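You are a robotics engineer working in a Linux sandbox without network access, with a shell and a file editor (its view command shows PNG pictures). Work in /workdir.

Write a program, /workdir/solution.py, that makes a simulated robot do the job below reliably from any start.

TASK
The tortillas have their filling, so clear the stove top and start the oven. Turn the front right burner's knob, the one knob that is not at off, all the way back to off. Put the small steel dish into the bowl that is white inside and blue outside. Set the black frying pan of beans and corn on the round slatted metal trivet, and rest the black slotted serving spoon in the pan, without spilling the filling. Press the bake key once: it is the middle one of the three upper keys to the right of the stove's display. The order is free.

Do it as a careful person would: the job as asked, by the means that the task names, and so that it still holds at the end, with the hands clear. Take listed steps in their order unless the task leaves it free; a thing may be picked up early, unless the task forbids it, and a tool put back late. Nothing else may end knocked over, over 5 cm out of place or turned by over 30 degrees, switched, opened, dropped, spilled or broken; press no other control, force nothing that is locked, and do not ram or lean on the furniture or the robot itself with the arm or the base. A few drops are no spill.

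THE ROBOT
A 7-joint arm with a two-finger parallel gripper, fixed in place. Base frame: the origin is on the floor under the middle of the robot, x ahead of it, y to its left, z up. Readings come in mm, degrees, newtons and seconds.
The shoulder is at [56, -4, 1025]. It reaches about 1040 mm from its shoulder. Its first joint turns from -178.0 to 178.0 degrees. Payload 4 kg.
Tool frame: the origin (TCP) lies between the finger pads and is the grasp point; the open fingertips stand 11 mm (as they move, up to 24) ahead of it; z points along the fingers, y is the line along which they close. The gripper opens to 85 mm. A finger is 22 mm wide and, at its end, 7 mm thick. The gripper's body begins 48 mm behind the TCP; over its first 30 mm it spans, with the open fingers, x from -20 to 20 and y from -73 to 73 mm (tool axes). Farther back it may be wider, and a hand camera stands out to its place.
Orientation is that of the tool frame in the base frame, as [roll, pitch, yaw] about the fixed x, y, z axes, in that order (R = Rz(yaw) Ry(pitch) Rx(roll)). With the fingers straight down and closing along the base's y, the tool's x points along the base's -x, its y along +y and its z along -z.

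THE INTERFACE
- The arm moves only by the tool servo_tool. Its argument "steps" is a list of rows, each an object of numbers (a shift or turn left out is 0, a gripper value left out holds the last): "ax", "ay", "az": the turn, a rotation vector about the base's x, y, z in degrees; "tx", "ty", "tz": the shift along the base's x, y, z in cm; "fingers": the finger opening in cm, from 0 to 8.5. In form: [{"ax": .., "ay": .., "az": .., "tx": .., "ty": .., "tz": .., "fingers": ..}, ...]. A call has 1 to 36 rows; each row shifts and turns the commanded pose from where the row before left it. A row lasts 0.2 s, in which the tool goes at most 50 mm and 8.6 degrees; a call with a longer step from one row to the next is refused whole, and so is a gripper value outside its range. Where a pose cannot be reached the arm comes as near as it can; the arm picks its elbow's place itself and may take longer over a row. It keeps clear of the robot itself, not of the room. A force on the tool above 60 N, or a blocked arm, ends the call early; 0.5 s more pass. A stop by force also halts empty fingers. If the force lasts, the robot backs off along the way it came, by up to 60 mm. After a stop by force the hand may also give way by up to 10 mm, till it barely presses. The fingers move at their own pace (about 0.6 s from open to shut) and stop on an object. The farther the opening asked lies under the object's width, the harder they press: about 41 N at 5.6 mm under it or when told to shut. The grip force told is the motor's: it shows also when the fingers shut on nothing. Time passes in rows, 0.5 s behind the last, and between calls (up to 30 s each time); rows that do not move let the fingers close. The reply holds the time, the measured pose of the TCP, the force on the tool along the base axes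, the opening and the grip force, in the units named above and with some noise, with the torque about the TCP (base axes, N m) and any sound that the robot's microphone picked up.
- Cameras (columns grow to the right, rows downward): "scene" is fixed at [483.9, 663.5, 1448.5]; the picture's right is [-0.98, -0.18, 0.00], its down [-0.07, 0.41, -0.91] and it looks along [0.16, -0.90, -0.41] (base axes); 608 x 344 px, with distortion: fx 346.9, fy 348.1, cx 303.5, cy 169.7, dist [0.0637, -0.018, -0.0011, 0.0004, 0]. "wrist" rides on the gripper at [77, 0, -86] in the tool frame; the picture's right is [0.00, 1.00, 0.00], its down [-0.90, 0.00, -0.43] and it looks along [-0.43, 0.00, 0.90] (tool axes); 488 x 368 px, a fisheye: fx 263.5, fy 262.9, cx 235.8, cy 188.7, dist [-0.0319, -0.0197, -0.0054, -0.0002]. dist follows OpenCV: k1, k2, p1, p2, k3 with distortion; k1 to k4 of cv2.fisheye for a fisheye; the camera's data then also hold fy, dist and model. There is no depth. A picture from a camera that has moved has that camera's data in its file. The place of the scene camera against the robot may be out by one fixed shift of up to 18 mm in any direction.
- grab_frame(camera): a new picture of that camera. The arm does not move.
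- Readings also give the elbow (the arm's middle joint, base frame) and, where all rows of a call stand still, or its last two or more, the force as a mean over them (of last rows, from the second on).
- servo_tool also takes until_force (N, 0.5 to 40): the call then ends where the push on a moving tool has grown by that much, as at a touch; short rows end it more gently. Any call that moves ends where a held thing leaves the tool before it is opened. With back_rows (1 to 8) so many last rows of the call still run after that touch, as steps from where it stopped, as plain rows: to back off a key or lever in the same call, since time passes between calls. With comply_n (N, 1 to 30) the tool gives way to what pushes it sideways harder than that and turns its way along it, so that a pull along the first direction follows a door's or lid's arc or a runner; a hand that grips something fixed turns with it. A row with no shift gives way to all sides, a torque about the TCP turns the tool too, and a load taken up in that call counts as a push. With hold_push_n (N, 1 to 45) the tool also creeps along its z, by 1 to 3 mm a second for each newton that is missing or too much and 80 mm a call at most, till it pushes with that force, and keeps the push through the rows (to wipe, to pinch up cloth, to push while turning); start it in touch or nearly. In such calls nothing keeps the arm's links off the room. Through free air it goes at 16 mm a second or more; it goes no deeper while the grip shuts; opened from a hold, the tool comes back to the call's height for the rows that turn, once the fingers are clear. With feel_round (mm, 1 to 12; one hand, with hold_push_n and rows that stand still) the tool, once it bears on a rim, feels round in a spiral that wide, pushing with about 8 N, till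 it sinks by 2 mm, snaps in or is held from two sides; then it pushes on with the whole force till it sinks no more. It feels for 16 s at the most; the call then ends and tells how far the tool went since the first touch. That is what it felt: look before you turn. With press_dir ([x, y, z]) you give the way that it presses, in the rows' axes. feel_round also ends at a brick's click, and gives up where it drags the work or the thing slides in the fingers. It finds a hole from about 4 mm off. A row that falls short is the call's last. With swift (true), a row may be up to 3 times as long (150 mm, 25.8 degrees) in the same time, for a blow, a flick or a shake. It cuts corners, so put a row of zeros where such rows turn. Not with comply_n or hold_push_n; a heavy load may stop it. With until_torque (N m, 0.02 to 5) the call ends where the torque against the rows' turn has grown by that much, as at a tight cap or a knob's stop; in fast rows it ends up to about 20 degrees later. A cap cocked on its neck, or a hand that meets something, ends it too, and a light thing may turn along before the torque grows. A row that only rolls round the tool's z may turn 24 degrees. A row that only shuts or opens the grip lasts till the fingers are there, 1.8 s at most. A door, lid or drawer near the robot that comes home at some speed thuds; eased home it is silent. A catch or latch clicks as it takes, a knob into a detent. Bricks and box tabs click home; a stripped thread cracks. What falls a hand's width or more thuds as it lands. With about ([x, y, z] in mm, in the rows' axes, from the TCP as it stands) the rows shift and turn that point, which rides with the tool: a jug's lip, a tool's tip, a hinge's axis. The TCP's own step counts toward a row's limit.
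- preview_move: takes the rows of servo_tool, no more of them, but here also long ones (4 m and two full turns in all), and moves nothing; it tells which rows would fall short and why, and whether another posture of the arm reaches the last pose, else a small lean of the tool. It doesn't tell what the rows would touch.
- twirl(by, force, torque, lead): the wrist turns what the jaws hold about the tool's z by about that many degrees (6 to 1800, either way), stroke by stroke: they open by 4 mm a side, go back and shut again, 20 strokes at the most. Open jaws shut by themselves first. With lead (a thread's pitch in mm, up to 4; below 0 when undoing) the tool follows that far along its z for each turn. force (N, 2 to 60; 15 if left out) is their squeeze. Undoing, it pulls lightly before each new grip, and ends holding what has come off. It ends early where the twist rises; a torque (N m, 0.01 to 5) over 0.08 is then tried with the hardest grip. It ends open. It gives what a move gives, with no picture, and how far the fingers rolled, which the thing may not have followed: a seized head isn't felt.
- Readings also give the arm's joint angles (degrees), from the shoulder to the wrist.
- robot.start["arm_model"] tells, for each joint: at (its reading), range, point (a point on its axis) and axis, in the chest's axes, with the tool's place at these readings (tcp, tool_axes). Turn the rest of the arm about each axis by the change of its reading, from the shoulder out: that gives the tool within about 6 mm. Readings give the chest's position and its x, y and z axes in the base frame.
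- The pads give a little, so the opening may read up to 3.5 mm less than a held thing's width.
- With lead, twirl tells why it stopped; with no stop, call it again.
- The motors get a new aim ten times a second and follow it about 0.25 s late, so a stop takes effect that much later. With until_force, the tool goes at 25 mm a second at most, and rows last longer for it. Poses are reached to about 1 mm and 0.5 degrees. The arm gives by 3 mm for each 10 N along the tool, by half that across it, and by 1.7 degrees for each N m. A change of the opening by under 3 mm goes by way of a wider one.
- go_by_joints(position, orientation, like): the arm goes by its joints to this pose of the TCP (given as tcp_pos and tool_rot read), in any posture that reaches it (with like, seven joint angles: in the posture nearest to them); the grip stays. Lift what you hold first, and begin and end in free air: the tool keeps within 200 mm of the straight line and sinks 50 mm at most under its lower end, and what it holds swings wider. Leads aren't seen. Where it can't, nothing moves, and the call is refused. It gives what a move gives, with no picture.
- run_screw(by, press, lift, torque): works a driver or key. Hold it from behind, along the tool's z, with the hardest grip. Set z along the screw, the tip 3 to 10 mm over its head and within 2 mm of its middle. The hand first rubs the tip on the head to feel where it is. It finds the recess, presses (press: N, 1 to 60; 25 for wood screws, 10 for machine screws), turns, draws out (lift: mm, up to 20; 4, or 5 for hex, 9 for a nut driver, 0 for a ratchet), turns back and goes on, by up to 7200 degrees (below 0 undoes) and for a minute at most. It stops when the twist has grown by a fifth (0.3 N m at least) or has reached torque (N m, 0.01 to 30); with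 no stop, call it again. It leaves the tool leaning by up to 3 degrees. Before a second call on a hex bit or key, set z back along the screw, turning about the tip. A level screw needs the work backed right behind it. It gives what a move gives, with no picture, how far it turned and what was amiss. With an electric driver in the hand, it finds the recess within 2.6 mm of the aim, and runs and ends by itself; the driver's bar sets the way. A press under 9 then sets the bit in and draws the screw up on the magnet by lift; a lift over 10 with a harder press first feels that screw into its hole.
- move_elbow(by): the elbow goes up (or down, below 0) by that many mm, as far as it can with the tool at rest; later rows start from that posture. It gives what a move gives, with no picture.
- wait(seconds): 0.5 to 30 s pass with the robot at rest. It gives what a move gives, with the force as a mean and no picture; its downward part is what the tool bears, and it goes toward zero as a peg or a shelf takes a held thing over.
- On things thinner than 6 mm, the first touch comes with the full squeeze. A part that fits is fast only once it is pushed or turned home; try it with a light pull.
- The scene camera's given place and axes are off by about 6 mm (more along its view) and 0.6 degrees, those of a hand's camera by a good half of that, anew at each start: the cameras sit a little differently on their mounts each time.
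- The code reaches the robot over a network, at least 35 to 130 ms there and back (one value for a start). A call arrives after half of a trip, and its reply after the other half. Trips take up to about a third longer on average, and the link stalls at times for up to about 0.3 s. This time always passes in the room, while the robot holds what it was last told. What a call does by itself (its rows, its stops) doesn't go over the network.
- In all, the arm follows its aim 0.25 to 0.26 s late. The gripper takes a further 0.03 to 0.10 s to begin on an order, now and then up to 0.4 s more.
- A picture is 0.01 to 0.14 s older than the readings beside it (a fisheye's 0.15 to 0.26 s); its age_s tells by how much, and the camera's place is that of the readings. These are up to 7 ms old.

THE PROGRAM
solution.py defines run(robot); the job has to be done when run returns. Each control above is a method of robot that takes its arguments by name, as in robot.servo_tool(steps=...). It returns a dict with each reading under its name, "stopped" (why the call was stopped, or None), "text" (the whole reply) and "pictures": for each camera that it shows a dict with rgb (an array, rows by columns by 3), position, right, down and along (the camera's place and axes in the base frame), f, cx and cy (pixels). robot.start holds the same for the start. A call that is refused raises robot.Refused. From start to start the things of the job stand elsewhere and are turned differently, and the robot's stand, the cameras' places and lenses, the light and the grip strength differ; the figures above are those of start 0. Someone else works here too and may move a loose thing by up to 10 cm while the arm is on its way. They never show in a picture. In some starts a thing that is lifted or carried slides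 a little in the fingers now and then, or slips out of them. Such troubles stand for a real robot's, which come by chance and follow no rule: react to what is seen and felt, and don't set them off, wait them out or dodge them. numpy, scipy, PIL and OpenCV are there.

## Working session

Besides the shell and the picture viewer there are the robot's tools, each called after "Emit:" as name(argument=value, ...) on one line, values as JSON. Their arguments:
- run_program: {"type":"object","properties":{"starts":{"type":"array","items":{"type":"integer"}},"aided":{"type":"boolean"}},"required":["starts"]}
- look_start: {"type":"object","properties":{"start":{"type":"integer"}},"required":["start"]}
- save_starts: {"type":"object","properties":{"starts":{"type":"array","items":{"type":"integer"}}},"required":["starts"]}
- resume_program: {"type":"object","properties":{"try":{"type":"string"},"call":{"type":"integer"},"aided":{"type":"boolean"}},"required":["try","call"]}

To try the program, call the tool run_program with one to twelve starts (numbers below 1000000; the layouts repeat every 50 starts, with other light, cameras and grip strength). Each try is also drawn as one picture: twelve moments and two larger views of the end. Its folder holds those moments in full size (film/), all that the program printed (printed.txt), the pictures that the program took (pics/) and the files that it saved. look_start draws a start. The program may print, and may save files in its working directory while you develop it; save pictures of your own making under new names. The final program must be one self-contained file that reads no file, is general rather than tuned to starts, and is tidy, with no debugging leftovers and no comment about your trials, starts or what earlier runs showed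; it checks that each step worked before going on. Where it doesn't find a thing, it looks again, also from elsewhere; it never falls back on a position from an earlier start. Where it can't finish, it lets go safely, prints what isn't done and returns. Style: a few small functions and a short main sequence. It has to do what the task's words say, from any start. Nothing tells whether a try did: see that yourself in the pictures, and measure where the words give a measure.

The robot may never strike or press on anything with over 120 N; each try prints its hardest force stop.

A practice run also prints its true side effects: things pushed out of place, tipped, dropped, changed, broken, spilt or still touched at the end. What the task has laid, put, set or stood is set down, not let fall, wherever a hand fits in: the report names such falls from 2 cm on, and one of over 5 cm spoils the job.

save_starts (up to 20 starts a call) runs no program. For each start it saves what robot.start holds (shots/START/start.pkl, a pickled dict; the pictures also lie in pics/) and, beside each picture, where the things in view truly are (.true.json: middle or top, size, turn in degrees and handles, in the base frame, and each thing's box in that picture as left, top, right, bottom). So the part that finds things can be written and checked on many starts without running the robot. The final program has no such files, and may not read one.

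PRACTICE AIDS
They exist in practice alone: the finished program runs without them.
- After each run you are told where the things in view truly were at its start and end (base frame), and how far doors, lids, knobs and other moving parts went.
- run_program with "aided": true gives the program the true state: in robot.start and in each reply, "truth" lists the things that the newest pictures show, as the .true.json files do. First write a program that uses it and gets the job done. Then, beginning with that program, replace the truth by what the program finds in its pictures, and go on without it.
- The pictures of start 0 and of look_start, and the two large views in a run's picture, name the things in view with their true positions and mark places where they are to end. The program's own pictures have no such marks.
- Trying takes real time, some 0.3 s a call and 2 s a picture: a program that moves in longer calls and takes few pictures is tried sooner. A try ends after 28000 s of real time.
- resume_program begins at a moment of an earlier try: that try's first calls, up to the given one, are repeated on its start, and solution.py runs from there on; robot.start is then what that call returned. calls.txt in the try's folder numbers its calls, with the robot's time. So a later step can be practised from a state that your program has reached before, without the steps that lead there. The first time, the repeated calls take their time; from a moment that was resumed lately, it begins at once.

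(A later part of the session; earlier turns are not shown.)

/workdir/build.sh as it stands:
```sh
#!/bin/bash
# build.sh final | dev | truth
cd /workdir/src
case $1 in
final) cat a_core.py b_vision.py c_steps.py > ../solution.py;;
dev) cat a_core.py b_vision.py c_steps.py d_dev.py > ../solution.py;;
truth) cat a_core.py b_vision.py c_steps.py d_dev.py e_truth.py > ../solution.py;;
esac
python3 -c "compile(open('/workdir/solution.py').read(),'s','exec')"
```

Emit:
run_program(starts=[6001,6007,6012,6020,6026,6033], aided=true)

```text
start 6001: the program ran to its end; ended at 340 s after 140 calls; force stops 0; side effects: none; picture: runs/058_start6001/film.png
truly, at the start (base frame, mm): front right burner knob middle [371.0, -105.0, 838.0], turned to 90.0 degrees (shut 0.0, open 180.0); small steel dish middle [803.0, 151.0, 924.0], turned -57.0 degrees; leftover bowl top [424.0, -828.0, 923.0], turned 13.0 degrees; frying pan middle [551.0, -150.0, 999.0], turned -90.0 degrees; trivet middle [389.0, -553.0, 924.0], turned 113.0 degrees; black slotted spoon middle [598.0, -653.0, 930.0], turned -89.0 degrees
truly, at the end (base frame, mm): small steel dish middle [427.0, -832.0, 935.0], turned -159.0 degrees; leftover bowl top [424.0, -828.0, 923.0], turned 13.0 degrees; frying pan middle [551.0, -150.0, 999.0], turned -90.0 degrees; trivet middle [389.0, -553.0, 924.0], turned 113.0 degrees; black slotted spoon middle [598.0, -653.0, 930.0], turned -89.0 degrees; cereal bowl middle [424.0, -828.0, 949.0], turned 13.0 degrees; blender power key middle [781.0, -750.0, 1011.0], slid to -0.0 (shut 0.0, open 2.0); blender pulse key middle [781.0, -810.0, 1011.0], slid to -0.0 (shut 0.0, open 2.0); browning dial middle [779.0, -588.0, 964.0],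 turned to 100.0 degrees (shut 0.0, open 240.0)
truly, parts that move: front right burner knob turns from 0 (shut) to 180 (open) degrees: 90 at the start, 90 to 90 on the way, 90 at the end; back right burner knob turns from 0 (shut) to 180 (open) degrees: 0 at the start, 0 to 0 on the way, 0 at the end; bake key slides from 0 (shut) to 2 (open) mm: -0 at the start, -0 to -0 on the way, -0 at the end; browning dial turns from 0 (shut) to 240 (open) degrees: 100 at the start, 100 to 100 on the way, 100 at the end; toaster lever slides from 0 (shut) to 58 (open) mm: -0 at the start, -0 to -0 on the way, -0 at the end; blender power key slides from 0 (shut) to 2 (open) mm: -0 at the start, -0 to -0 on the way, -0 at the end; blender pulse key slides from 0 (shut) to 2 (open) mm: -0 at the start, -0 to -0 on the way, -0 at the end; can opener lever turns from 0 (shut) to 50 (open) degrees: -0 at the start, -0 to -0 on the way, -0 at the end
fake [-2. 78.  0.]
dish_into_bowl: something is in the way below
[True, True, True, True]

start 6007: the program ran to its end; ended at 335 s after 138 calls; force stops 0; side effects: none; picture: runs/058_start6007/film.png
truly, at the start (base frame, mm): front right burner knob middle [337.0, 188.0, 838.0], turned to 90.0 degrees (shut 0.0, open 180.0); small steel dish middle [503.0, 716.0, 924.0], turned -70.0 degrees; frying pan middle [496.0, 284.0, 999.0], turned -45.0 degrees; trivet middle [578.0, -11.0, 924.0], turned -175.0 degrees; black slotted spoon middle [810.0, 81.0, 930.0], turned -45.0 degrees; bake key middle [619.0, 739.0, 1144.0], slid to -0.0 (shut 0.0, open 2.0)
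truly, at the end (base frame, mm): front right burner knob middle [337.0, 188.0, 838.0], turned to 90.0 degrees (shut 0.0, open 180.0); small steel dish middle [948.0, -396.0, 935.0], turned -166.0 degrees; leftover bowl top [943.0, -398.0, 923.0], turned -89.0 degrees; frying pan middle [496.0, 284.0, 999.0], turned -45.0 degrees; trivet middle [578.0, -11.0, 924.0], turned -175.0 degrees; black slotted spoon middle [810.0, 81.0, 930.0], turned -45.0 degrees; bake key middle [619.0, 739.0, 1144.0], slid to -0.0 (shut 0.0, open 2.0); cereal bowl middle [943.0, -398.0, 949.0], turned -89.0 degrees; narrow cupboard drawer middle [1052.0, -348.0, 778.0], slid to 0.0 (shut 0.0, open 475.0); blender pulse key middle [1125.0, -20.0, 1011.0], slid to -0.0 (shut 0.0, open 2.0)
truly, parts that move: front right burner knob turns from 0 (shut) to 180 (open) degrees: 90 at the start, 90 to 90 on the way, 90 at the end; bake key slides from 0 (shut) to 2 (open) mm: -0 at the start, -0 to -0 on the way, -0 at the end; back right burner knob turns from 0 (shut) to 180 (open) degrees: 0 at the start, 0 to 0 on the way, 0 at the end; top drawer slides from 0 (shut) to 475 (open) mm: 0 at the start, 0 to 0 on the way, 0 at the end; browning dial turns from 0 (shut) to 240 (open) degrees: 100 at the start, 100 to 100 on the way, 100 at the end; toaster lever slides from 0 (shut) to 58 (open) mm: -0 at the start, -0 to -0 on the way, -0 at the end; narrow cupboard drawer slides from 0 (shut) to 475 (open) mm: 0 at the start, 0 to 0 on the way, 0 at the end; blender power key slides from 0 (shut) to 2 (open) mm: -0 at the start, -0 to -0 on the way, -0 at the end
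fake [37. 75.  0.]
dish_into_bowl: something is in the way below
[True, True, True, True]

start 6012: the program ran to its end; ended at 423 s after 172 calls; force stops 0; side effects: none; picture: runs/058_start6012/film.png
truly, at the start (base frame, mm): front right burner knob middle [321.0, -155.0, 838.0], turned to 90.0 degrees (shut 0.0, open 180.0); small steel dish middle [727.0, 110.0, 924.0], turned -87.0 degrees; frying pan middle [501.0, -200.0, 999.0], turned -90.0 degrees; trivet middle [363.0, -434.0, 924.0], turned -52.0 degrees; black slotted spoon middle [580.0, -565.0, 930.0], turned -90.0 degrees; bake key middle [910.0, 35.0, 1144.0], slid to -0.0 (shut 0.0, open 2.0); back right burner knob middle [321.0, -76.0, 838.0], turned to 0.0 degrees (shut 0.0, open 180.0); right grate middle [614.0, -97.0, 927.0], turned -90.0 degrees
truly, at the end (base frame, mm): front right burner knob middle [321.0, -155.0, 838.0], turned to 90.0 degrees (shut 0.0, open 180.0); small steel dish middle [413.0, -796.0, 935.0], turned 140.0 degrees; leftover bowl top [410.0, -791.0, 923.0], turned 116.0 degrees; frying pan middle [501.0, -200.0, 999.0], turned -90.0 degrees; trivet middle [363.0, -434.0, 924.0], turned -52.0 degrees; black slotted spoon middle [580.0, -565.0, 930.0], turned -90.0 degrees; bake key middle [910.0, 35.0, 1144.0], slid to -0.0 (shut 0.0, open 2.0); cereal bowl middle [410.0, -791.0, 949.0], turned 116.0 degrees; top drawer middle [447.0, -540.0, 778.0], slid to 0.0 (shut 0.0, open 475.0); blender power key middle [731.0, -800.0, 1011.0], slid to -0.0 (shut 0.0, open 2.0); browning dial middle [729.0, -638.0, 964.0], turned to 100.0 degrees (shut 0.0, open 240.0); blender pulse key middle [731.0, -860.0, 1011.0], slid to -0.0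 (shut 0.0, open 2.0); open bag of shredded cheese middle [686.0, -512.0, 1010.0], turned -92.0 degrees; blender base middle [797.0, -830.0, 997.0], turned -90.0 degrees
truly, parts that move: front right burner knob turns from 0 (shut) to 180 (open) degrees: 90 at the start, 90 to 90 on the way, 90 at the end; bake key slides from 0 (shut) to 2 (open) mm: -0 at the start, -0 to -0 on the way, -0 at the end; back right burner knob turns from 0 (shut) to 180 (open) degrees: 0 at the start, 0 to 0 on the way, 0 at the end; top drawer slides from 0 (shut) to 475 (open) mm: 0 at the start, 0 to 0 on the way, 0 at the end; browning dial turns from 0 (shut) to 240 (open) degrees: 100 at the start, 100 to 100 on the way, 100 at the end; toaster lever slides from 0 (shut) to 58 (open) mm: -0 at the start, -0 to -0 on the way, -0 at the end; blender power key slides from 0 (shut) to 2 (open) mm: -0 at the start, -0 to -0 on the way, -0 at the end; blender pulse key slides from 0 (shut) to 2 (open) mm: -0 at the start, -0 to -0 on the way, -0 at the end
fake [-66.  60.   0.]
dish_into_bowl: something is in the way below
dish_into_bowl: the dish seems to have been moved
[True, True, True, True]

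start 6020: the program ran to its end; ended at 364 s after 145 calls; force stops 0; side effects: none; picture: runs/058_start6020/film.png
truly, at the start (base frame, mm): front right burner knob middle [321.0, -155.0, 838.0], turned to 90.0 degrees (shut 0.0, open 180.0); small steel dish middle [709.0, 94.0, 924.0], turned -89.0 degrees; leftover bowl top [394.0, -812.0, 923.0], turned -159.0 degrees; frying pan middle [501.0, -200.0, 999.0], turned -90.0 degrees; trivet middle [372.0, -444.0, 924.0], turned -124.0 degrees; black slotted spoon middle [580.0, -565.0, 930.0], turned -90.0 degrees; bake key middle [910.0, 35.0, 1144.0], slid to -0.0 (shut 0.0, open 2.0); right grate middle [614.0, -97.0, 927.0], turned -90.0 degrees; back right burner knob middle [321.0, -76.0, 838.0], turned to 0.0 degrees (shut 0.0, open 180.0)
truly, at the end (base frame, mm): front right burner knob middle [321.0, -155.0, 838.0], turned to 90.0 degrees (shut 0.0, open 180.0); small steel dish middle [395.0, -815.0, 935.0], turned -118.0 degrees; leftover bowl top [394.0, -812.0, 923.0], turned -158.0 degrees; frying pan middle [501.0, -200.0, 999.0], turned -90.0 degrees; trivet middle [372.0, -444.0, 924.0], turned -124.0 degrees; black slotted spoon middle [580.0, -565.0, 930.0], turned -90.0 degrees; bake key middle [910.0, 35.0, 1144.0], slid to -0.0 (shut 0.0, open 2.0); cereal bowl middle [394.0, -812.0, 949.0], turned -158.0 degrees; top drawer middle [447.0, -540.0, 778.0], slid to 0.0 (shut 0.0, open 475.0); blender power key middle [731.0, -800.0, 1011.0], slid to -0.0 (shut 0.0, open 2.0); open bag of shredded cheese middle [686.0, -512.0, 1010.0], turned -92.0 degrees; browning dial middle [729.0, -638.0, 964.0], turned to 100.0 degrees (shut 0.0, open 240.0);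 blender pulse key middle [731.0, -860.0, 1011.0], slid to -0.0 (shut 0.0, open 2.0)
truly, parts that move: front right burner knob turns from 0 (shut) to 180 (open) degrees: 90 at the start, 90 to 90 on the way, 90 at the end; bake key slides from 0 (shut) to 2 (open) mm: -0 at the start, -0 to -0 on the way, -0 at the end; back right burner knob turns from 0 (shut) to 180 (open) degrees: 0 at the start, 0 to 0 on the way, 0 at the end; top drawer slides from 0 (shut) to 475 (open) mm: 0 at the start, 0 to 0 on the way, 0 at the end; browning dial turns from 0 (shut) to 240 (open) degrees: 100 at the start, 100 to 100 on the way, 100 at the end; toaster lever slides from 0 (shut) to 58 (open) mm: -0 at the start, -0 to -0 on the way, -0 at the end; narrow cupboard drawer slides from 0 (shut) to 475 (open) mm: 0 at the start, 0 to 0 on the way, 0 at the end; blender power key slides from 0 (shut) to 2 (open) mm: -0 at the start, -0 to -0 on the way, -0 at the end
fake [ 45. -75.   0.]
dish_into_bowl: something is in the way below
[True, True, True, True]

start 6026: the program ran to its end; ended at 325 s after 136 calls; force stops 0; side effects: none; picture: runs/058_start6026/film.png
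truly, at the start (base frame, mm): front right burner knob middle [371.0, -155.0, 838.0], turned to 90.0 degrees (shut 0.0, open 180.0); small steel dish middle [781.0, 104.0, 924.0], turned -89.0 degrees; frying pan middle [551.0, -200.0, 999.0], turned -90.0 degrees; trivet middle [461.0, -448.0, 924.0], turned 83.0 degrees; black slotted spoon middle [630.0, -565.0, 930.0], turned -90.0 degrees; front tortilla middle [539.0, 298.0, 951.0]; right grate middle [664.0, -97.0, 927.0], turned -90.0 degrees; baking sheet middle [632.0, 306.0, 959.0], turned -90.0 degrees; back right burner knob middle [371.0, -76.0, 838.0], turned to 0.0 degrees (shut 0.0, open 180.0); left grate middle [664.0, 297.0, 927.0], turned -90.0 degrees; back tortilla middle [734.0, 292.0, 952.0]; back left burner knob middle [371.0, 276.0, 838.0], turned to 0.0 degrees (shut 0.0, open 180.0); back right burner cap middle [782.0, -97.0, 930.0], turned -90.0 degrees; front left burner knob middle [371.0, 355.0, 838.0], turned to 0.0 degrees (shut 0.0, open 180.0)
truly, at the end (base frame, mm): small steel dish middle [421.0, -698.0, 935.0], turned -117.0 degrees; leftover bowl top [419.0, -695.0, 923.0], turned -173.0 degrees; frying pan middle [551.0, -200.0, 999.0], turned -90.0 degrees; trivet middle [461.0, -448.0, 924.0], turned 83.0 degrees; black slotted spoon middle [630.0, -565.0, 930.0], turned -90.0 degrees; cereal bowl middle [419.0, -695.0, 949.0], turned -173.0 degrees; open bag of shredded cheese middle [736.0, -512.0, 1010.0], turned -92.0 degrees; browning dial middle [779.0, -638.0, 964.0], turned to 100.0 degrees (shut 0.0, open 240.0); blender power key middle [781.0, -800.0, 1011.0], slid to -0.0 (shut 0.0, open 2.0)
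truly, parts that move: front right burner knob turns from 0 (shut) to 180 (open) degrees: 90 at the start, 90 to 90 on the way, 90 at the end; back right burner knob turns from 0 (shut) to 180 (open) degrees: 0 at the start, 0 to 0 on the way, 0 at the end; back left burner knob turns from 0 (shut) to 180 (open) degrees: 0 at the start, 0 to 0 on the way, 0 at the end; front left burner knob turns from 0 (shut) to 180 (open) degrees: 0 at the start, 0 to 0 on the way, 0 at the end; bake key slides from 0 (shut) to 2 (open) mm: -0 at the start, -0 to -0 on the way, -0 at the end; browning dial turns from 0 (shut) to 240 (open) degrees: 100 at the start, 100 to 100 on the way, 100 at the end; toaster lever slides from 0 (shut) to 58 (open) mm: -0 at the start, -0 to -0 on the way, -0 at the end; blender power key slides from 0 (shut) to 2 (open) mm: -0 at the start, -0 to -0 on the way, -0 at the end
fake [ -0. -80.   0.]
dish_into_bowl: something is in the way below
[True, True, True, True]

start 6033: the program ran to its end; ended at 224 s after 97 calls; force stops 0; side effects: none; picture: runs/058_start6033/film.png
truly, at the start (base frame, mm): front right burner knob middle [321.0, -155.0, 838.0], turned to 90.0 degrees (shut 0.0, open 180.0); small steel dish middle [771.0, 107.0, 924.0], turned -80.0 degrees; leftover bowl top [380.0, -673.0, 923.0], turned -114.0 degrees; frying pan middle [501.0, -200.0, 999.0], turned -90.0 degrees; trivet middle [301.0, -386.0, 924.0], turned 30.0 degrees; black slotted spoon middle [580.0, -565.0, 930.0], turned -90.0 degrees
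truly, at the end (base frame, mm): front right burner knob middle [321.0, -155.0, 838.0], turned to 90.0 degrees (shut 0.0, open 180.0); small steel dish middle [387.0, -660.0, 936.0], turned -125.0 degrees; leftover bowl top [390.0, -668.0, 923.0], turned -113.0 degrees; frying pan middle [501.0, -200.0, 999.0], turned -90.0 degrees; trivet middle [301.0, -386.0, 924.0], turned 30.0 degrees; black slotted spoon middle [580.0, -565.0, 930.0], turned -90.0 degrees; cereal bowl middle [390.0, -668.0, 949.0], turned -113.0 degrees; top drawer middle [448.0, -540.0, 778.0], slid to 0.0 (shut 0.0, open 475.0); open bag of shredded cheese middle [686.0, -512.0, 1010.0], turned -92.0 degrees; browning dial middle [729.0, -638.0, 964.0], turned to 100.0 degrees (shut 0.0, open 240.0); blender power key middle [731.0, -800.0, 1011.0], slid to -0.0 (shut 0.0, open 2.0); blender pulse key middle [731.0, -860.0, 1011.0], slid to -0.0 (shut 0.0, open 2.0)
truly, parts that move: front right burner knob turns from 0 (shut) to 180 (open) degrees: 90 at the start, 90 to 90 on the way, 90 at the end; back right burner knob turns from 0 (shut) to 180 (open) degrees: 0 at the start, 0 to 0 on the way, 0 at the end; bake key slides from 0 (shut) to 2 (open) mm: -0 at the start, -0 to -0 on the way, -0 at the end; top drawer slides from 0 (shut) to 475 (open) mm: 0 at the start, 0 to 0 on the way, 0 at the end; browning dial turns from 0 (shut) to 240 (open) degrees: 100 at the start, 100 to 100 on the way, 100 at the end; toaster lever slides from 0 (shut) to 58 (open) mm: -0 at the start, -0 to -0 on the way, -0 at the end; blender power key slides from 0 (shut) to 2 (open) mm: -0 at the start, -0 to -0 on the way, -0 at the end; blender pulse key slides from 0 (shut) to 2 (open) mm: -0 at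 the start, -0 to -0 on the way, -0 at the end
fake [25. 17.  0.]
[True, True, True, True]
```

```bash
cd /workdir && ./build.sh final && cp solution.py solution_final_v4.py && python3 - <<'E'
import ast,re
src=open('/workdir/solution.py').read(); t=ast.parse(src)
print(len(src.splitlines()),'lines; longest',max(len(l) for l in src.splitlines()))
for i,l in enumerate(src.splitlines(),1):
    if len(l)>120: print('long',i,len(l))
defs=[]
for n in t.body:
    if isinstance(n,(ast.FunctionDef,ast.ClassDef)): defs.append(n.name)
    if isinstance(n,ast.ClassDef): defs+= [m.name for m in n.body if isinstance(m,ast.FunctionDef)]
    if isinstance(n,ast.Assign):
        for x in n.targets: defs+=[y.id for y in ast.walk(x) if isinstance(y,ast.Name)]
    if isinstance(n,(ast.Import,ast.ImportFrom)): defs+=[a.asname or a.name for a in n.names]
print('unused',[d for d in defs if len(re.findall(r'\b'+d+r'\b',src))<2])
for f in ast.walk(t):
    if isinstance(f,ast.FunctionDef):
        st={n.id for n in ast.walk(f) if isinstance(n,ast.Name) and isinstance(n.ctx,ast.Store)}|{a.arg for a in f.args.args}
        ld={n.id for n in ast.walk(f) if isinstance(n,ast.Name) and isinstance(n.ctx,ast.Load)}
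        u=st-ld-{'_','self'}
        if u: print('unused local',f.name,u)
print([ (i,l.strip()) for i,l in enumerate(src.splitlines(),1) if re.search(r'open\(|truth|pickle|debug|trial|\bstarts?\b.*#|#.*\bstart|earlier|print\(',l)])
print('longest functions',sorted([(f.end_lineno-f.lineno+1,f.name) for f in ast.walk(t) if isinstance(f,ast.FunctionDef)])[-8:])
E
```

```text
1399 lines; longest 120
unused ['run']
[(1386, 'print(f"{step.__name__}: {trouble}")'), (1399, 'print("Not done: " + ", ".join(step.__name__ for step in left) if left else "All done.")')]
longest functions [(18, 'move'), (19, 'carry_pan'), (20, 'pick'), (20, 'press_bake_key'), (23, 'best_posture'), (24, '__init__'), (24, 'twist_pan'), (27, 'plan')]
```

Emit:
run_program(starts=[40,41,42,43,44,45,46,47,48,49])

```text
start 40: the program ran to its end; ended at 508 s after 235 calls; force stops 0; side effects: none; picture: runs/059_start40/film.png
truly, at the start (base frame, mm): front right burner knob middle [372.0, 153.0, 838.0], turned to 90.0 degrees (shut 0.0, open 180.0); small steel dish middle [513.0, 651.0, 924.0], turned -174.0 degrees; leftover bowl top [957.0, -327.0, 923.0], turned 119.0 degrees; frying pan middle [531.0, 249.0, 999.0], turned -45.0 degrees; trivet middle [646.0, -64.0, 924.0], turned 28.0 degrees; black slotted spoon middle [845.0, 46.0, 930.0], turned -45.0 degrees; bake key middle [654.0, 704.0, 1144.0], slid to -0.0 (shut 0.0, open 2.0); back right burner knob middle [316.0, 209.0, 838.0], turned to 0.0 degrees (shut 0.0, open 180.0)
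truly, at the end (base frame, mm): front right burner knob middle [372.0, 153.0, 838.0], turned to -0.0 degrees (shut 0.0, open 180.0); small steel dish middle [960.0, -326.0, 935.0], turned 75.0 degrees; leftover bowl top [957.0, -327.0, 923.0], turned 119.0 degrees; frying pan middle [683.0, -142.0, 986.0], turned -64.0 degrees; black slotted spoon middle [565.0, -20.0, 980.0], turned -24.0 degrees; bake key middle [654.0, 704.0, 1144.0], slid to -0.0 (shut 0.0, open 2.0); open bag of shredded cheese middle [882.0, 158.0, 1010.0], turned -47.0 degrees
truly, parts that move: front right burner knob turns from 0 (shut) to 180 (open) degrees: 90 at the start, 0 to 90 on the way, -0 at the end; bake key slides from 0 (shut) to 2 (open) mm: -0 at the start, -0 to 1.5 on the way, -0 at the end; back right burner knob turns from 0 (shut) to 180 (open) degrees: 0 at the start, 0 to 0 on the way, 0 at the end; top drawer slides from 0 (shut) to 475 (open) mm: 0 at the start, 0 to 0 on the way, 0 at the end; browning dial turns from 0 (shut) to 240 (open) degrees: 100 at the start, 100 to 100 on the way, 100 at the end; toaster lever slides from 0 (shut) to 58 (open) mm: -0 at the start, -0 to -0 on the way, -0 at the end; blender power key slides from 0 (shut) to 2 (open) mm: -0 at the start, -0 to -0 on the way, -0 at the end; blender pulse key slides from 0 (shut) to 2 (open) mm: -0 at the start, -0 to -0 on the way, -0 at the end
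All done.

start 41: the program ran to its end; ended at 606 s after 274 calls; force stops 0; side effects: none; picture: runs/059_start41/film.png
truly, at the start (base frame, mm): front right burner knob middle [371.0, 95.0, 838.0], turned to 90.0 degrees (shut 0.0, open 180.0); small steel dish middle [872.0, 371.0, 924.0], turned 90.0 degrees; leftover bowl top [542.0, -681.0, 923.0], turned -80.0 degrees; frying pan middle [551.0, 50.0, 999.0], turned -90.0 degrees; trivet middle [444.0, -172.0, 924.0], turned 144.0 degrees; black slotted spoon middle [630.0, -315.0, 930.0], turned -90.0 degrees; bake key middle [960.0, 285.0, 1144.0], slid to -0.0 (shut 0.0, open 2.0)
truly, at the end (base frame, mm): front right burner knob middle [371.0, 95.0, 838.0], turned to 0.0 degrees (shut 0.0, open 180.0); small steel dish middle [542.0, -683.0, 935.0], turned -39.0 degrees; frying pan middle [446.0, -263.0, 986.0], turned -90.0 degrees; black slotted spoon middle [389.0, -100.0, 980.0], turned -49.0 degrees; bake key middle [960.0, 285.0, 1144.0], slid to -0.0 (shut 0.0, open 2.0); open bag of shredded cheese middle [736.0, -262.0, 1010.0], turned -92.0 degrees
truly, parts that move: front right burner knob turns from 0 (shut) to 180 (open) degrees: 90 at the start, -0 to 90 on the way, 0 at the end; bake key slides from 0 (shut) to 2 (open) mm: -0 at the start, -0 to 1.5 on the way, -0 at the end; back right burner knob turns from 0 (shut) to 180 (open) degrees: 0 at the start, 0 to 0 on the way, 0 at the end; top drawer slides from 0 (shut) to 475 (open) mm: 0 at the start, 0 to 0 on the way, 0 at the end; browning dial turns from 0 (shut) to 240 (open) degrees: 100 at the start, 100 to 100 on the way, 100 at the end; blender power key slides from 0 (shut) to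 2 (open) mm: -0 at the start, -0 to -0 on the way, -0 at the end; toaster lever slides from 0 (shut) to 58 (open) mm: -0 at the start, -0 to -0 on the way, -0 at the end; narrow cupboard drawer slides from 0 (shut) to 475 (open) mm: 0 at the start, 0 to 0 on the way, 0 at the end
All done.

start 42: the program ran to its end; ended at 500 s after 233 calls; force stops 0; side effects: none; picture: runs/059_start42/film.png
truly, at the start (base frame, mm): front right burner knob middle [337.0, 188.0, 838.0], turned to 90.0 degrees (shut 0.0, open 180.0); small steel dish middle [414.0, 624.0, 924.0], turned 152.0 degrees; frying pan middle [496.0, 284.0, 999.0], turned -45.0 degrees; trivet middle [595.0, 132.0, 924.0], turned -45.0 degrees; black slotted spoon middle [823.0, -86.0, 930.0], turned -146.0 degrees; bake key middle [619.0, 739.0, 1144.0], slid to -0.0 (shut 0.0, open 2.0); back right burner knob middle [281.0, 244.0, 838.0], turned to 0.0 degrees (shut 0.0, open 180.0)
truly, at the end (base frame, mm): front right burner knob middle [337.0, 188.0, 838.0], turned to 0.0 degrees (shut 0.0, open 180.0); small steel dish middle [930.0, -286.0, 935.0], turned 114.0 degrees; frying pan middle [620.0, 47.0, 986.0], turned -74.0 degrees; black slotted spoon middle [580.0, 223.0, 979.0], turned -81.0 degrees; bake key middle [619.0, 739.0, 1144.0], slid to -0.0 (shut 0.0, open 2.0); open bag of shredded cheese middle [847.0, 194.0, 1010.0], turned -47.0 degrees; front right burner cap middle [419.0, 352.0, 930.0], turned -45.0 degrees; right grate middle [503.0, 437.0, 927.0], turned -45.0 degrees
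truly, parts that move: front right burner knob turns from 0 (shut) to 180 (open) degrees: 90 at the start, -0 to 90 on the way, 0 at the end; bake key slides from 0 (shut) to 2 (open) mm: -0 at the start, -0 to 1.5 on the way, -0 at the end; back right burner knob turns from 0 (shut) to 180 (open) degrees: 0 at the start, 0 to 0 on the way, 0 at the end; top drawer slides from 0 (shut) to 475 (open) mm: 0 at the start, 0 to 0 on the way, 0 at the end; browning dial turns from 0 (shut) to 240 (open) degrees: 100 at the start, 100 to 100 on the way, 100 at the end; toaster lever slides from 0 (shut) to 58 (open) mm: -0 at the start, -0 to -0 on the way, -0 at the end; narrow cupboard drawer slides from 0 (shut) to 475 (open) mm: 0 at the start, 0 to 0 on the way, 0 at the end; blender power key slides from 0 (shut) to 2 (open) mm: -0 at the start, -0 to -0 on the way, -0 at the end
All done.

start 43: the program ran to its end; ended at 551 s after 257 calls; force stops 0; side effects: none; picture: runs/059_start43/film.png
truly, at the start (base frame, mm): front right burner knob middle [321.0, -155.0, 838.0], turned to 90.0 degrees (shut 0.0, open 180.0); small steel dish middle [818.0, 104.0, 924.0], turned 154.0 degrees; leftover bowl top [349.0, -787.0, 923.0], turned 83.0 degrees; frying pan middle [501.0, -200.0, 999.0], turned -90.0 degrees; trivet middle [349.0, -406.0, 924.0], turned 47.0 degrees; black slotted spoon middle [580.0, -565.0, 930.0], turned -90.0 degrees; right grate middle [614.0, -97.0, 927.0], turned -90.0 degrees; back right burner knob middle [321.0, -76.0, 838.0], turned to 0.0 degrees (shut 0.0, open 180.0)
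truly, at the end (base frame, mm): front right burner knob middle [321.0, -155.0, 838.0], turned to -0.0 degrees (shut 0.0, open 180.0); small steel dish middle [351.0, -782.0, 935.0], turned 29.0 degrees; leftover bowl top [349.0, -787.0, 923.0], turned 83.0 degrees; frying pan middle [319.0, -491.0, 986.0], turned -110.0 degrees; black slotted spoon middle [325.0, -323.0, 980.0], turned -70.0 degrees; front right burner cap middle [495.0, -97.0, 930.0], turned -90.0 degrees
truly, parts that move: front right burner knob turns from 0 (shut) to 180 (open) degrees: 90 at the start, -0 to 90 on the way, -0 at the end; back right burner knob turns from 0 (shut) to 180 (open) degrees: 0 at the start, 0 to 0 on the way, 0 at the end; bake key slides from 0 (shut) to 2 (open) mm: -0 at the start, -0 to 1.5 on the way, -0 at the end; top drawer slides from 0 (shut) to 475 (open) mm: 0 at the start, 0 to 0 on the way, 0 at the end; browning dial turns from 0 (shut) to 240 (open) degrees: 100 at the start, 100 to 100 on the way, 100 at the end; toaster lever slides from 0 (shut) to 58 (open) mm: -0 at the start, -0 to -0 on the way, -0 at the end; blender power key slides from 0 (shut) to 2 (open) mm: -0 at the start, -0 to -0 on the way, -0 at the end; blender pulse key slides from 0 (shut) to 2 (open) mm: -0 at the start, -0 to -0 on the way, -0 at the end
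All done.

start 44: the program ran to its end; ended at 667 s after 298 calls; force stops 0; side effects: none; picture: runs/059_start44/film.png
truly, at the start (base frame, mm): front right burner knob middle [266.0, 259.0, 838.0], turned to 90.0 degrees (shut 0.0, open 180.0); small steel dish middle [311.0, 642.0, 924.0], turned 53.0 degrees; frying pan middle [425.0, 355.0, 999.0], turned -45.0 degrees; trivet middle [630.0, -93.0, 924.0], turned 14.0 degrees; black slotted spoon middle [739.0, 152.0, 930.0], turned -45.0 degrees; bake key middle [548.0, 810.0, 1144.0], slid to -0.0 (shut 0.0, open 2.0)
truly, at the end (base frame, mm): front right burner knob middle [266.0, 259.0, 838.0], turned to 0.0 degrees (shut 0.0, open 180.0); small steel dish middle [952.0, -173.0, 935.0], turned 53.0 degrees; leftover bowl top [950.0, -168.0, 923.0], turned -121.0 degrees; frying pan middle [675.0, -168.0, 986.0], turned -60.0 degrees; black slotted spoon middle [548.0, -59.0, 980.0], turned -21.0 degrees; bake key middle [548.0, 810.0, 1144.0], slid to -0.0 (shut 0.0, open 2.0)
truly, parts that move: front right burner knob turns from 0 (shut) to 180 (open) degrees: 90 at the start, -0 to 90 on the way, 0 at the end; bake key slides from 0 (shut) to 2 (open) mm: -0 at the start, -0 to 1.5 on the way, -0 at the end; back right burner knob turns from 0 (shut) to 180 (open) degrees: 0 at the start, 0 to 0 on the way, 0 at the end; top drawer slides from 0 (shut) to 475 (open) mm: 0 at the start, 0 to 0 on the way, 0 at the end; browning dial turns from 0 (shut) to 240 (open) degrees: 100 at the start, 100 to 100 on the way, 100 at the end; blender power key slides from 0 (shut) to 2 (open) mm: -0 at the start, -0 to -0 on the way, -0 at the end; blender pulse key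 slides from 0 (shut) to 2 (open) mm: -0 at the start, -0 to -0 on the way, -0 at the end; back left burner knob turns from 0 (shut) to 180 (open) degrees: 0 at the start, 0 to 0 on the way, 0 at the end
dish_into_bowl: the fingers are empty
dish_into_bowl: a move was stopped: the held thing left the tool; the commanded pose is now the measured one
All done.

start 45: the program ran to its end; ended at 563 s after 247 calls; force stops 0; side effects: none; picture: runs/059_start45/film.png
truly, at the start (base frame, mm): front right burner knob middle [337.0, 188.0, 838.0], turned to 90.0 degrees (shut 0.0, open 180.0); small steel dish middle [523.0, 710.0, 924.0], turned -45.0 degrees; leftover bowl top [945.0, -313.0, 923.0], turned -27.0 degrees; frying pan middle [496.0, 284.0, 999.0], turned -45.0 degrees; trivet middle [624.0, -22.0, 924.0], turned 123.0 degrees; black slotted spoon middle [810.0, 81.0, 930.0], turned -45.0 degrees; back right burner knob middle [281.0, 244.0, 838.0], turned to 0.0 degrees (shut 0.0, open 180.0)
truly, at the end (base frame, mm): front right burner knob middle [337.0, 188.0, 838.0], turned to -0.0 degrees (shut 0.0, open 180.0); small steel dish middle [951.0, -314.0, 935.0], turned -163.0 degrees; leftover bowl top [945.0, -313.0, 923.0], turned -27.0 degrees; frying pan middle [656.0, -105.0, 986.0], turned -70.0 degrees; black slotted spoon middle [549.0, 25.0, 980.0], turned -31.0 degrees; open bag of shredded cheese middle [847.0, 194.0, 1010.0], turned -47.0 degrees
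truly, parts that move: front right burner knob turns from 0 (shut) to 180 (open) degrees: 90 at the start, 0 to 90 on the way, -0 at the end; back right burner knob turns from 0 (shut) to 180 (open) degrees: 0 at the start, 0 to 0 on the way, 0 at the end; bake key slides from 0 (shut) to 2 (open) mm: -0 at the start, -0 to 1.5 on the way, -0 at the end; top drawer slides from 0 (shut) to 475 (open) mm: 0 at the start, 0 to 0 on the way, 0 at the end; browning dial turns from 0 (shut) to 240 (open) degrees: 100 at the start, 100 to 100 on the way, 100 at the end; toaster lever slides from 0 (shut) to 58 (open) mm: -0 at the start, -0 to -0 on the way, -0 at the end; blender power key slides from 0 (shut) to 2 (open) mm: -0 at the start, -0 to -0 on the way, -0 at the end; blender pulse key slides from 0 (shut) to 2 (open) mm: -0 at the start, -0 to -0 on the way, -0 at the end
spoon_into_pan: a move was stopped: stopped in row 8: the held thing left the tool; the commanded pose is now the measured one
All done.

start 46: the program ran to its end; ended at 546 s after 255 calls; force stops 0; side effects: none; picture: runs/059_start46/film.png
truly, at the start (base frame, mm): front right burner knob middle [371.0, -105.0, 838.0], turned to 90.0 degrees (shut 0.0, open 180.0); small steel dish middle [725.0, 151.0, 924.0], turned -101.0 degrees; frying pan middle [551.0, -150.0, 999.0], turned -90.0 degrees; trivet middle [391.0, -388.0, 924.0], turned 103.0 degrees; black slotted spoon middle [630.0, -515.0, 930.0], turned -90.0 degrees; bake key middle [960.0, 85.0, 1144.0], slid to -0.0 (shut 0.0, open 2.0)
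truly, at the end (base frame, mm): front right burner knob middle [371.0, -105.0, 838.0], turned to 0.0 degrees (shut 0.0, open 180.0); small steel dish middle [460.0, -802.0, 935.0], turned -133.0 degrees; leftover bowl top [460.0, -797.0, 923.0], turned -54.0 degrees; frying pan middle [370.0, -475.0, 986.0], turned -104.0 degrees; black slotted spoon middle [363.0, -305.0, 980.0], turned -65.0 degrees; bake key middle [960.0, 85.0, 1144.0], slid to -0.0 (shut 0.0, open 2.0)
truly, parts that move: front right burner knob turns from 0 (shut) to 180 (open) degrees: 90 at the start, -0 to 90 on the way, 0 at the end; bake key slides from 0 (shut) to 2 (open) mm: -0 at the start, -0 to 1.5 on the way, -0 at the end; back right burner knob turns from 0 (shut) to 180 (open) degrees: 0 at the start, 0 to 0 on the way, 0 at the end; top drawer slides from 0 (shut) to 475 (open) mm: 0 at the start, 0 to 0 on the way, 0 at the end; browning dial turns from 0 (shut) to 240 (open) degrees: 100 at the start, 100 to 100 on the way, 100 at the end; toaster lever slides from 0 (shut) to 58 (open) mm: -0 at the start, -0 to -0 on the way, -0 at the end; blender power key slides from 0 (shut) to 2 (open) mm: -0 at the start, -0 to -0 on the way, -0 at the end; blender pulse key slides from 0 (shut) to 2 (open) mm: -0 at the start, -0 to -0 on the way, -0 at the end
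All done.

start 47: the program ran to its end; ended at 651 s after 269 calls; force stops 0; side effects: none; picture: runs/059_start47/film.png
truly, at the start (base frame, mm): front right burner knob middle [321.0, -205.0, 838.0], turned to 90.0 degrees (shut 0.0, open 180.0); small steel dish middle [761.0, 36.0, 924.0], turned 171.0 degrees; leftover bowl top [315.0, -861.0, 923.0], turned 138.0 degrees; frying pan middle [501.0, -250.0, 999.0], turned -90.0 degrees; trivet middle [375.0, -644.0, 924.0], turned 0.0 degrees; black slotted spoon middle [542.0, -799.0, 930.0], turned 88.0 degrees; back right burner knob middle [321.0, -126.0, 838.0], turned to 0.0 degrees (shut 0.0, open 180.0); front tortilla middle [489.0, 248.0, 951.0]; right grate middle [614.0, -147.0, 927.0], turned -90.0 degrees; back left burner knob middle [321.0, 226.0, 838.0], turned to 0.0 degrees (shut 0.0, open 180.0); baking sheet middle [582.0, 256.0, 959.0], turned -90.0 degrees; left grate middle [614.0, 247.0, 927.0], turned -90.0 degrees; back right burner cap middle [732.0, -147.0, 930.0], turned -90.0 degrees; front left burner knob middle [321.0, 305.0, 838.0], turned to 0.0 degrees (shut 0.0, open 180.0); back tortilla middle [684.0, 242.0, 952.0]
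truly, at the end (base frame, mm): front right burner knob middle [321.0, -205.0, 838.0], turned to -0.0 degrees (shut 0.0, open 180.0); small steel dish middle [313.0, -865.0, 935.0], turned 126.0 degrees; leftover bowl top [315.0, -861.0, 923.0], turned 138.0 degrees; frying pan middle [320.0, -714.0, 986.0], turned -129.0 degrees; black slotted spoon middle [454.0, -596.0, 979.0], turned -148.0 degrees; open bag of shredded cheese middle [686.0, -562.0, 1010.0], turned -92.0 degrees; cereal bowl middle [315.0, -861.0, 949.0], turned 138.0 degrees
truly, parts that move: front right burner knob turns from 0 (shut) to 180 (open) degrees: 90 at the start, 0 to 90 on the way, -0 at the end; back right burner knob turns from 0 (shut) to 180 (open) degrees: 0 at the start, 0 to 0 on the way, 0 at the end; back left burner knob turns from 0 (shut) to 180 (open) degrees: 0 at the start, 0 to 0 on the way, 0 at the end; front left burner knob turns from 0 (shut) to 180 (open) degrees: 0 at the start, 0 to 0 on the way, 0 at the end; bake key slides from 0 (shut) to 2 (open) mm: -0 at the start, -0 to 1.5 on the way, -0 at the end; top drawer slides from 0 (shut) to 475 (open) mm: 0 at the start, 0 to 0 on the way, 0 at the end; browning dial turns from 0 (shut) to 240 (open) degrees: 100 at the start, 100 to 100 on the way, 100 at the end; toaster lever slides from 0 (shut) to 58 (open) mm: -0 at the start, -0 to -0 on the way, -0 at the end
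spoon_into_pan: a move was stopped: stopped in row 8: the held thing left the tool; the commanded pose is now the measured one
spoon_into_pan: a move was stopped: stopped in row 8: the held thing left the tool; the commanded pose is now the measured one
All done.

start 48: the program ran to its end; ended at 644 s after 281 calls; force stops 0; side effects: none; picture: runs/059_start48/film.png
truly, at the start (base frame, mm): front right burner knob middle [321.0, 145.0, 838.0], turned to 90.0 degrees (shut 0.0, open 180.0); small steel dish middle [822.0, 382.0, 924.0], turned -90.0 degrees; leftover bowl top [481.0, -551.0, 923.0], turned 0.0 degrees; frying pan middle [501.0, 100.0, 999.0], turned -90.0 degrees; trivet middle [314.0, -225.0, 924.0], turned 26.0 degrees; black slotted spoon middle [580.0, -265.0, 930.0], turned -90.0 degrees; bake key middle [910.0, 335.0, 1144.0], slid to -0.0 (shut 0.0, open 2.0); back right burner knob middle [321.0, 224.0, 838.0], turned to 0.0 degrees (shut 0.0, open 180.0); right grate middle [614.0, 203.0, 927.0], turned -90.0 degrees; open bag of shredded cheese middle [686.0, -212.0, 1010.0], turned -92.0 degrees; back right burner cap middle [732.0, 203.0, 930.0], turned -90.0 degrees
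truly, at the end (base frame, mm): front right burner knob middle [321.0, 145.0, 838.0], turned to -0.0 degrees (shut 0.0, open 180.0); small steel dish middle [483.0, -556.0, 935.0], turned 169.0 degrees; leftover bowl top [481.0, -551.0, 923.0], turned -1.0 degrees; frying pan middle [316.0, -312.0, 986.0], turned -90.0 degrees; black slotted spoon middle [258.0, -150.0, 979.0], turned -51.0 degrees; bake key middle [910.0, 335.0, 1144.0], slid to -0.0 (shut 0.0, open 2.0)
truly, parts that move: front right burner knob turns from 0 (shut) to 180 (open) degrees: 90 at the start, 0 to 90 on the way, -0 at the end; bake key slides from 0 (shut) to 2 (open) mm: -0 at the start, -0 to 1.5 on the way, -0 at the end; back right burner knob turns from 0 (shut) to 180 (open) degrees: 0 at the start, 0 to 0 on the way, 0 at the end; top drawer slides from 0 (shut) to 475 (open) mm: 0 at the start, 0 to 0 on the way, 0 at the end; browning dial turns from 0 (shut) to 240 (open) degrees: 100 at the start, 100 to 100 on the way, 100 at the end; blender power key slides from 0 (shut) to 2 (open) mm: -0 at the start, -0 to -0 on the way, -0 at the end; blender pulse key slides from 0 (shut) to 2 (open) mm: -0 at the start, -0 to -0 on the way, -0 at the end; back left burner knob turns from 0 (shut) to 180 (open) degrees: 0 at the start, 0 to 0 on the way, 0 at the end
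All done.

start 49: the program ran to its end; ended at 532 s after 242 calls; force stops 0; side effects: none; picture: runs/059_start49/film.png
truly, at the start (base frame, mm): front right burner knob middle [337.0, 188.0, 838.0], turned to 90.0 degrees (shut 0.0, open 180.0); small steel dish middle [473.0, 702.0, 924.0], turned -55.0 degrees; leftover bowl top [947.0, -364.0, 923.0], turned -40.0 degrees; frying pan middle [496.0, 284.0, 999.0], turned -45.0 degrees; trivet middle [646.0, -64.0, 924.0], turned -6.0 degrees; black slotted spoon middle [810.0, 81.0, 930.0], turned -45.0 degrees; bake key middle [619.0, 739.0, 1144.0], slid to -0.0 (shut 0.0, open 2.0); back right burner knob middle [281.0, 244.0, 838.0], turned to 0.0 degrees (shut 0.0, open 180.0)
truly, at the end (base frame, mm): front right burner knob middle [337.0, 188.0, 838.0], turned to 0.0 degrees (shut 0.0, open 180.0); small steel dish middle [951.0, -364.0, 935.0], turned 179.0 degrees; leftover bowl top [947.0, -364.0, 923.0], turned -40.0 degrees; frying pan middle [683.0, -143.0, 986.0], turned -65.0 degrees; black slotted spoon middle [567.0, -22.0, 980.0], turned -25.0 degrees; bake key middle [619.0, 739.0, 1144.0], slid to -0.0 (shut 0.0, open 2.0); open bag of shredded cheese middle [847.0, 194.0, 1010.0], turned -47.0 degrees
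truly, parts that move: front right burner knob turns from 0 (shut) to 180 (open) degrees: 90 at the start, -0 to 90 on the way, 0 at the end; bake key slides from 0 (shut) to 2 (open) mm: -0 at the start, -0 to 1.5 on the way, -0 at the end; back right burner knob turns from 0 (shut) to 180 (open) degrees: 0 at the start, 0 to 0 on the way, 0 at the end; top drawer slides from 0 (shut) to 475 (open) mm: 0 at the start, 0 to 0 on the way, 0 at the end; browning dial turns from 0 (shut) to 240 (open) degrees: 100 at the start, 100 to 100 on the way, 100 at the end; blender power key slides from 0 (shut) to 2 (open) mm: -0 at the start, -0 to -0 on the way, -0 at the end; toaster lever slides from 0 (shut) to 58 (open) mm: -0 at the start, -0 to -0 on the way, -0 at the end; blender pulse key slides from 0 (shut) to 2 (open) mm: -0 at the start, -0 to -0 on the way, -0 at the end
All done.
```

```bash
cd /workdir; ls runs/059_start40 runs/059_start40/film; python3 - <<'E'
import numpy as np
# start, dish end, bowl, pan middle end, pan yaw, trivet (start), spoon middle end, spoon yaw
D={40:((960,-326),(957,-327),(683,-142),-64,(646,-64),(565,-20),-24),
41:((542,-683),(542,-681),(446,-263),-90,(444,-172),(389,-100),-49),
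42:((930,-286),None,(620,47),-74,(595,132),(580,223),-81),
43:((351,-782),(349,-787),(319,-491),-110,(349,-406),(325,-323),-70),
44:((952,-173),(950,-168),(675,-168),-60,(630,-93),(548,-59),-21),
45:((951,-314),(945,-313),(656,-105),-70,(624,-22),(549,25),-31),
46:((460,-802),(460,-797),(370,-475),-104,(391,-388),(363,-305),-65),
47:((313,-865),(315,-861),(320,-714),-129,(375,-644),(454,-596),-148),
48:((483,-556),(481,-551),(316,-312),-90,(314,-225),(258,-150),-51),
49:((951,-364),(947,-364),(683,-143),-65,(646,-64),(567,-22),-25)}
h=lambda a:np.array([np.cos(np.radians(a)),np.sin(np.radians(a))])
for s,(d,b,p,a,t,sp,sa) in D.items():
    c=np.array(p)-98*h(a)
    print(s,'dish-bowl',None if b is None else round(np.linalg.norm(np.subtract(d,b))),'pan-trivet',round(np.linalg.norm(c-t)),'spoon head-pan centre',round(np.linalg.norm(np.array(sp)+117*h(sa)-c)))
E
```

```text
runs/059_start40:
calls.txt
film
film.png
pics
printed.txt
solution.py

runs/059_start40/film:
00_0s.png
01_33s.png
02_60s.png
03_104s.png
04_132s.png
05_170s.png
06_217s.png
07_272s.png
08_338s.png
09_416s.png
10_429s.png
11_508s.png
40 dish-bowl 3 pan-trivet 12 spoon head-pan centre 35
41 dish-bowl 2 pan-trivet 7 spoon head-pan centre 31
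42 dish-bowl None pan-trivet 9 spoon head-pan centre 34
43 dish-bowl 5 pan-trivet 8 spoon head-pan centre 36
44 dish-bowl 5 pan-trivet 11 spoon head-pan centre 36
45 dish-bowl 6 pan-trivet 9 spoon head-pan centre 35
46 dish-bowl 5 pan-trivet 9 spoon head-pan centre 36
47 dish-bowl 4 pan-trivet 9 spoon head-pan centre 34
48 dish-bowl 5 pan-trivet 11 spoon head-pan centre 31
49 dish-bowl 4 pan-trivet 11 spoon head-pan centre 36
```

View /workdir/runs/059_start44/film.png

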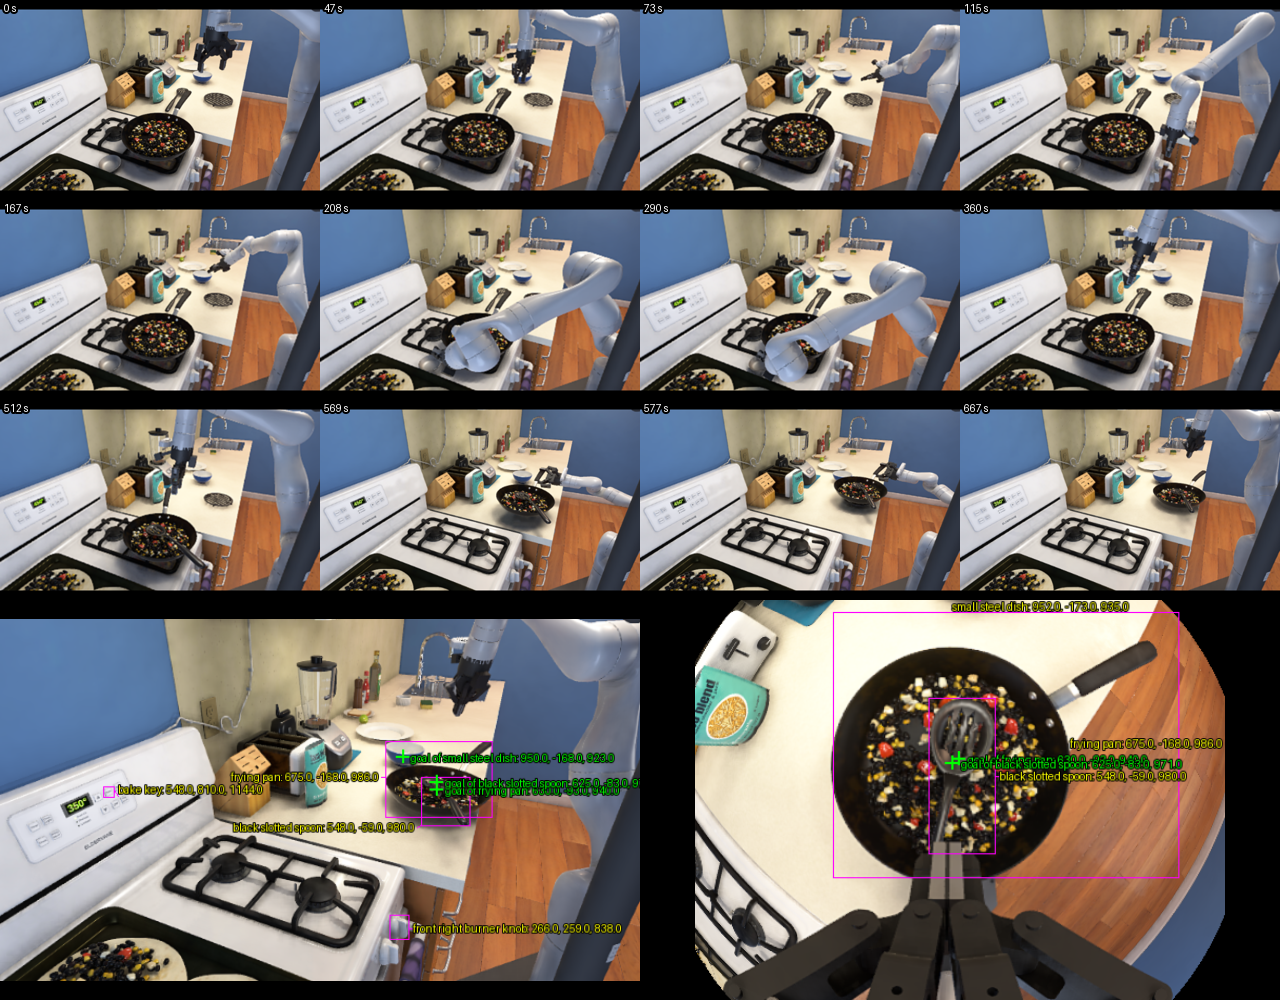

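```bash
cd /workdir && python3 - <<'E'
from PIL import Image, ImageDraw
for name,ss in (('a',(40,41,42,43,45)),('b',(46,47,48,49))):
    W=Image.new('RGB',(1280,400*len(ss)))
    for i,s in enumerate(ss):
        im=Image.open(f'runs/059_start{s}/film.png').convert('RGB').crop((0,600,1280,1000))
        ImageDraw.Draw(im).text((5,3),f'start {s}',fill='white'); W.paste(im,(0,400*i))
    W.save(f'/workdir/end_{name}.png')
E
for s in 44 45 47; do echo == $s; grep -n -i -E "left the tool|thud|click" runs/059_start$s/calls.txt | cut -c1-260 | head; done; head -c 900 runs/059_start44/calls.txt
```

```text
== 44
== 45
== 47
1 2.7 s go_by_joints
2 5.4 s go_by_joints
3 5.5 s grab_frame
4 19.8 s go_by_joints
5 22.4 s go_by_joints
6 24.7 s go_by_joints
7 27.0 s go_by_joints
8 29.3 s go_by_joints
9 30.9 s go_by_joints
10 31.0 s grab_frame
11 35.2 s go_by_joints
12 37.1 s go_by_joints
13 37.2 s grab_frame
14 41.0 s go_by_joints
15 41.1 s grab_frame
16 43.1 s servo_tool
17 47.3 s go_by_joints
18 50.2 s go_by_joints
19 50.3 s grab_frame
20 54.9 s go_by_joints
21 54.9 s grab_frame
22 60.2 s go_by_joints
23 60.3 s grab_frame
24 65.0 s go_by_joints
25 67.4 s go_by_joints
26 69.7 s go_by_joints
27 72.6 s go_by_joints
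28 72.7 s grab_frame
29 76.5 s go_by_joints
30 78.9 s go_by_joints
31 81.4 s go_by_joints
32 83.8 s go_by_joints
33 85.3 s go_by_joints
34 85.3 s grab_frame
35 89.3 s go_by_joints
36 92.0 s go_by_joints
37 92.1 s grab_frame
38 96.3 s go_by_joints
39 96.4 s grab_frame
40 100.1 s go_by_joints
41 102.6 s go_b
```

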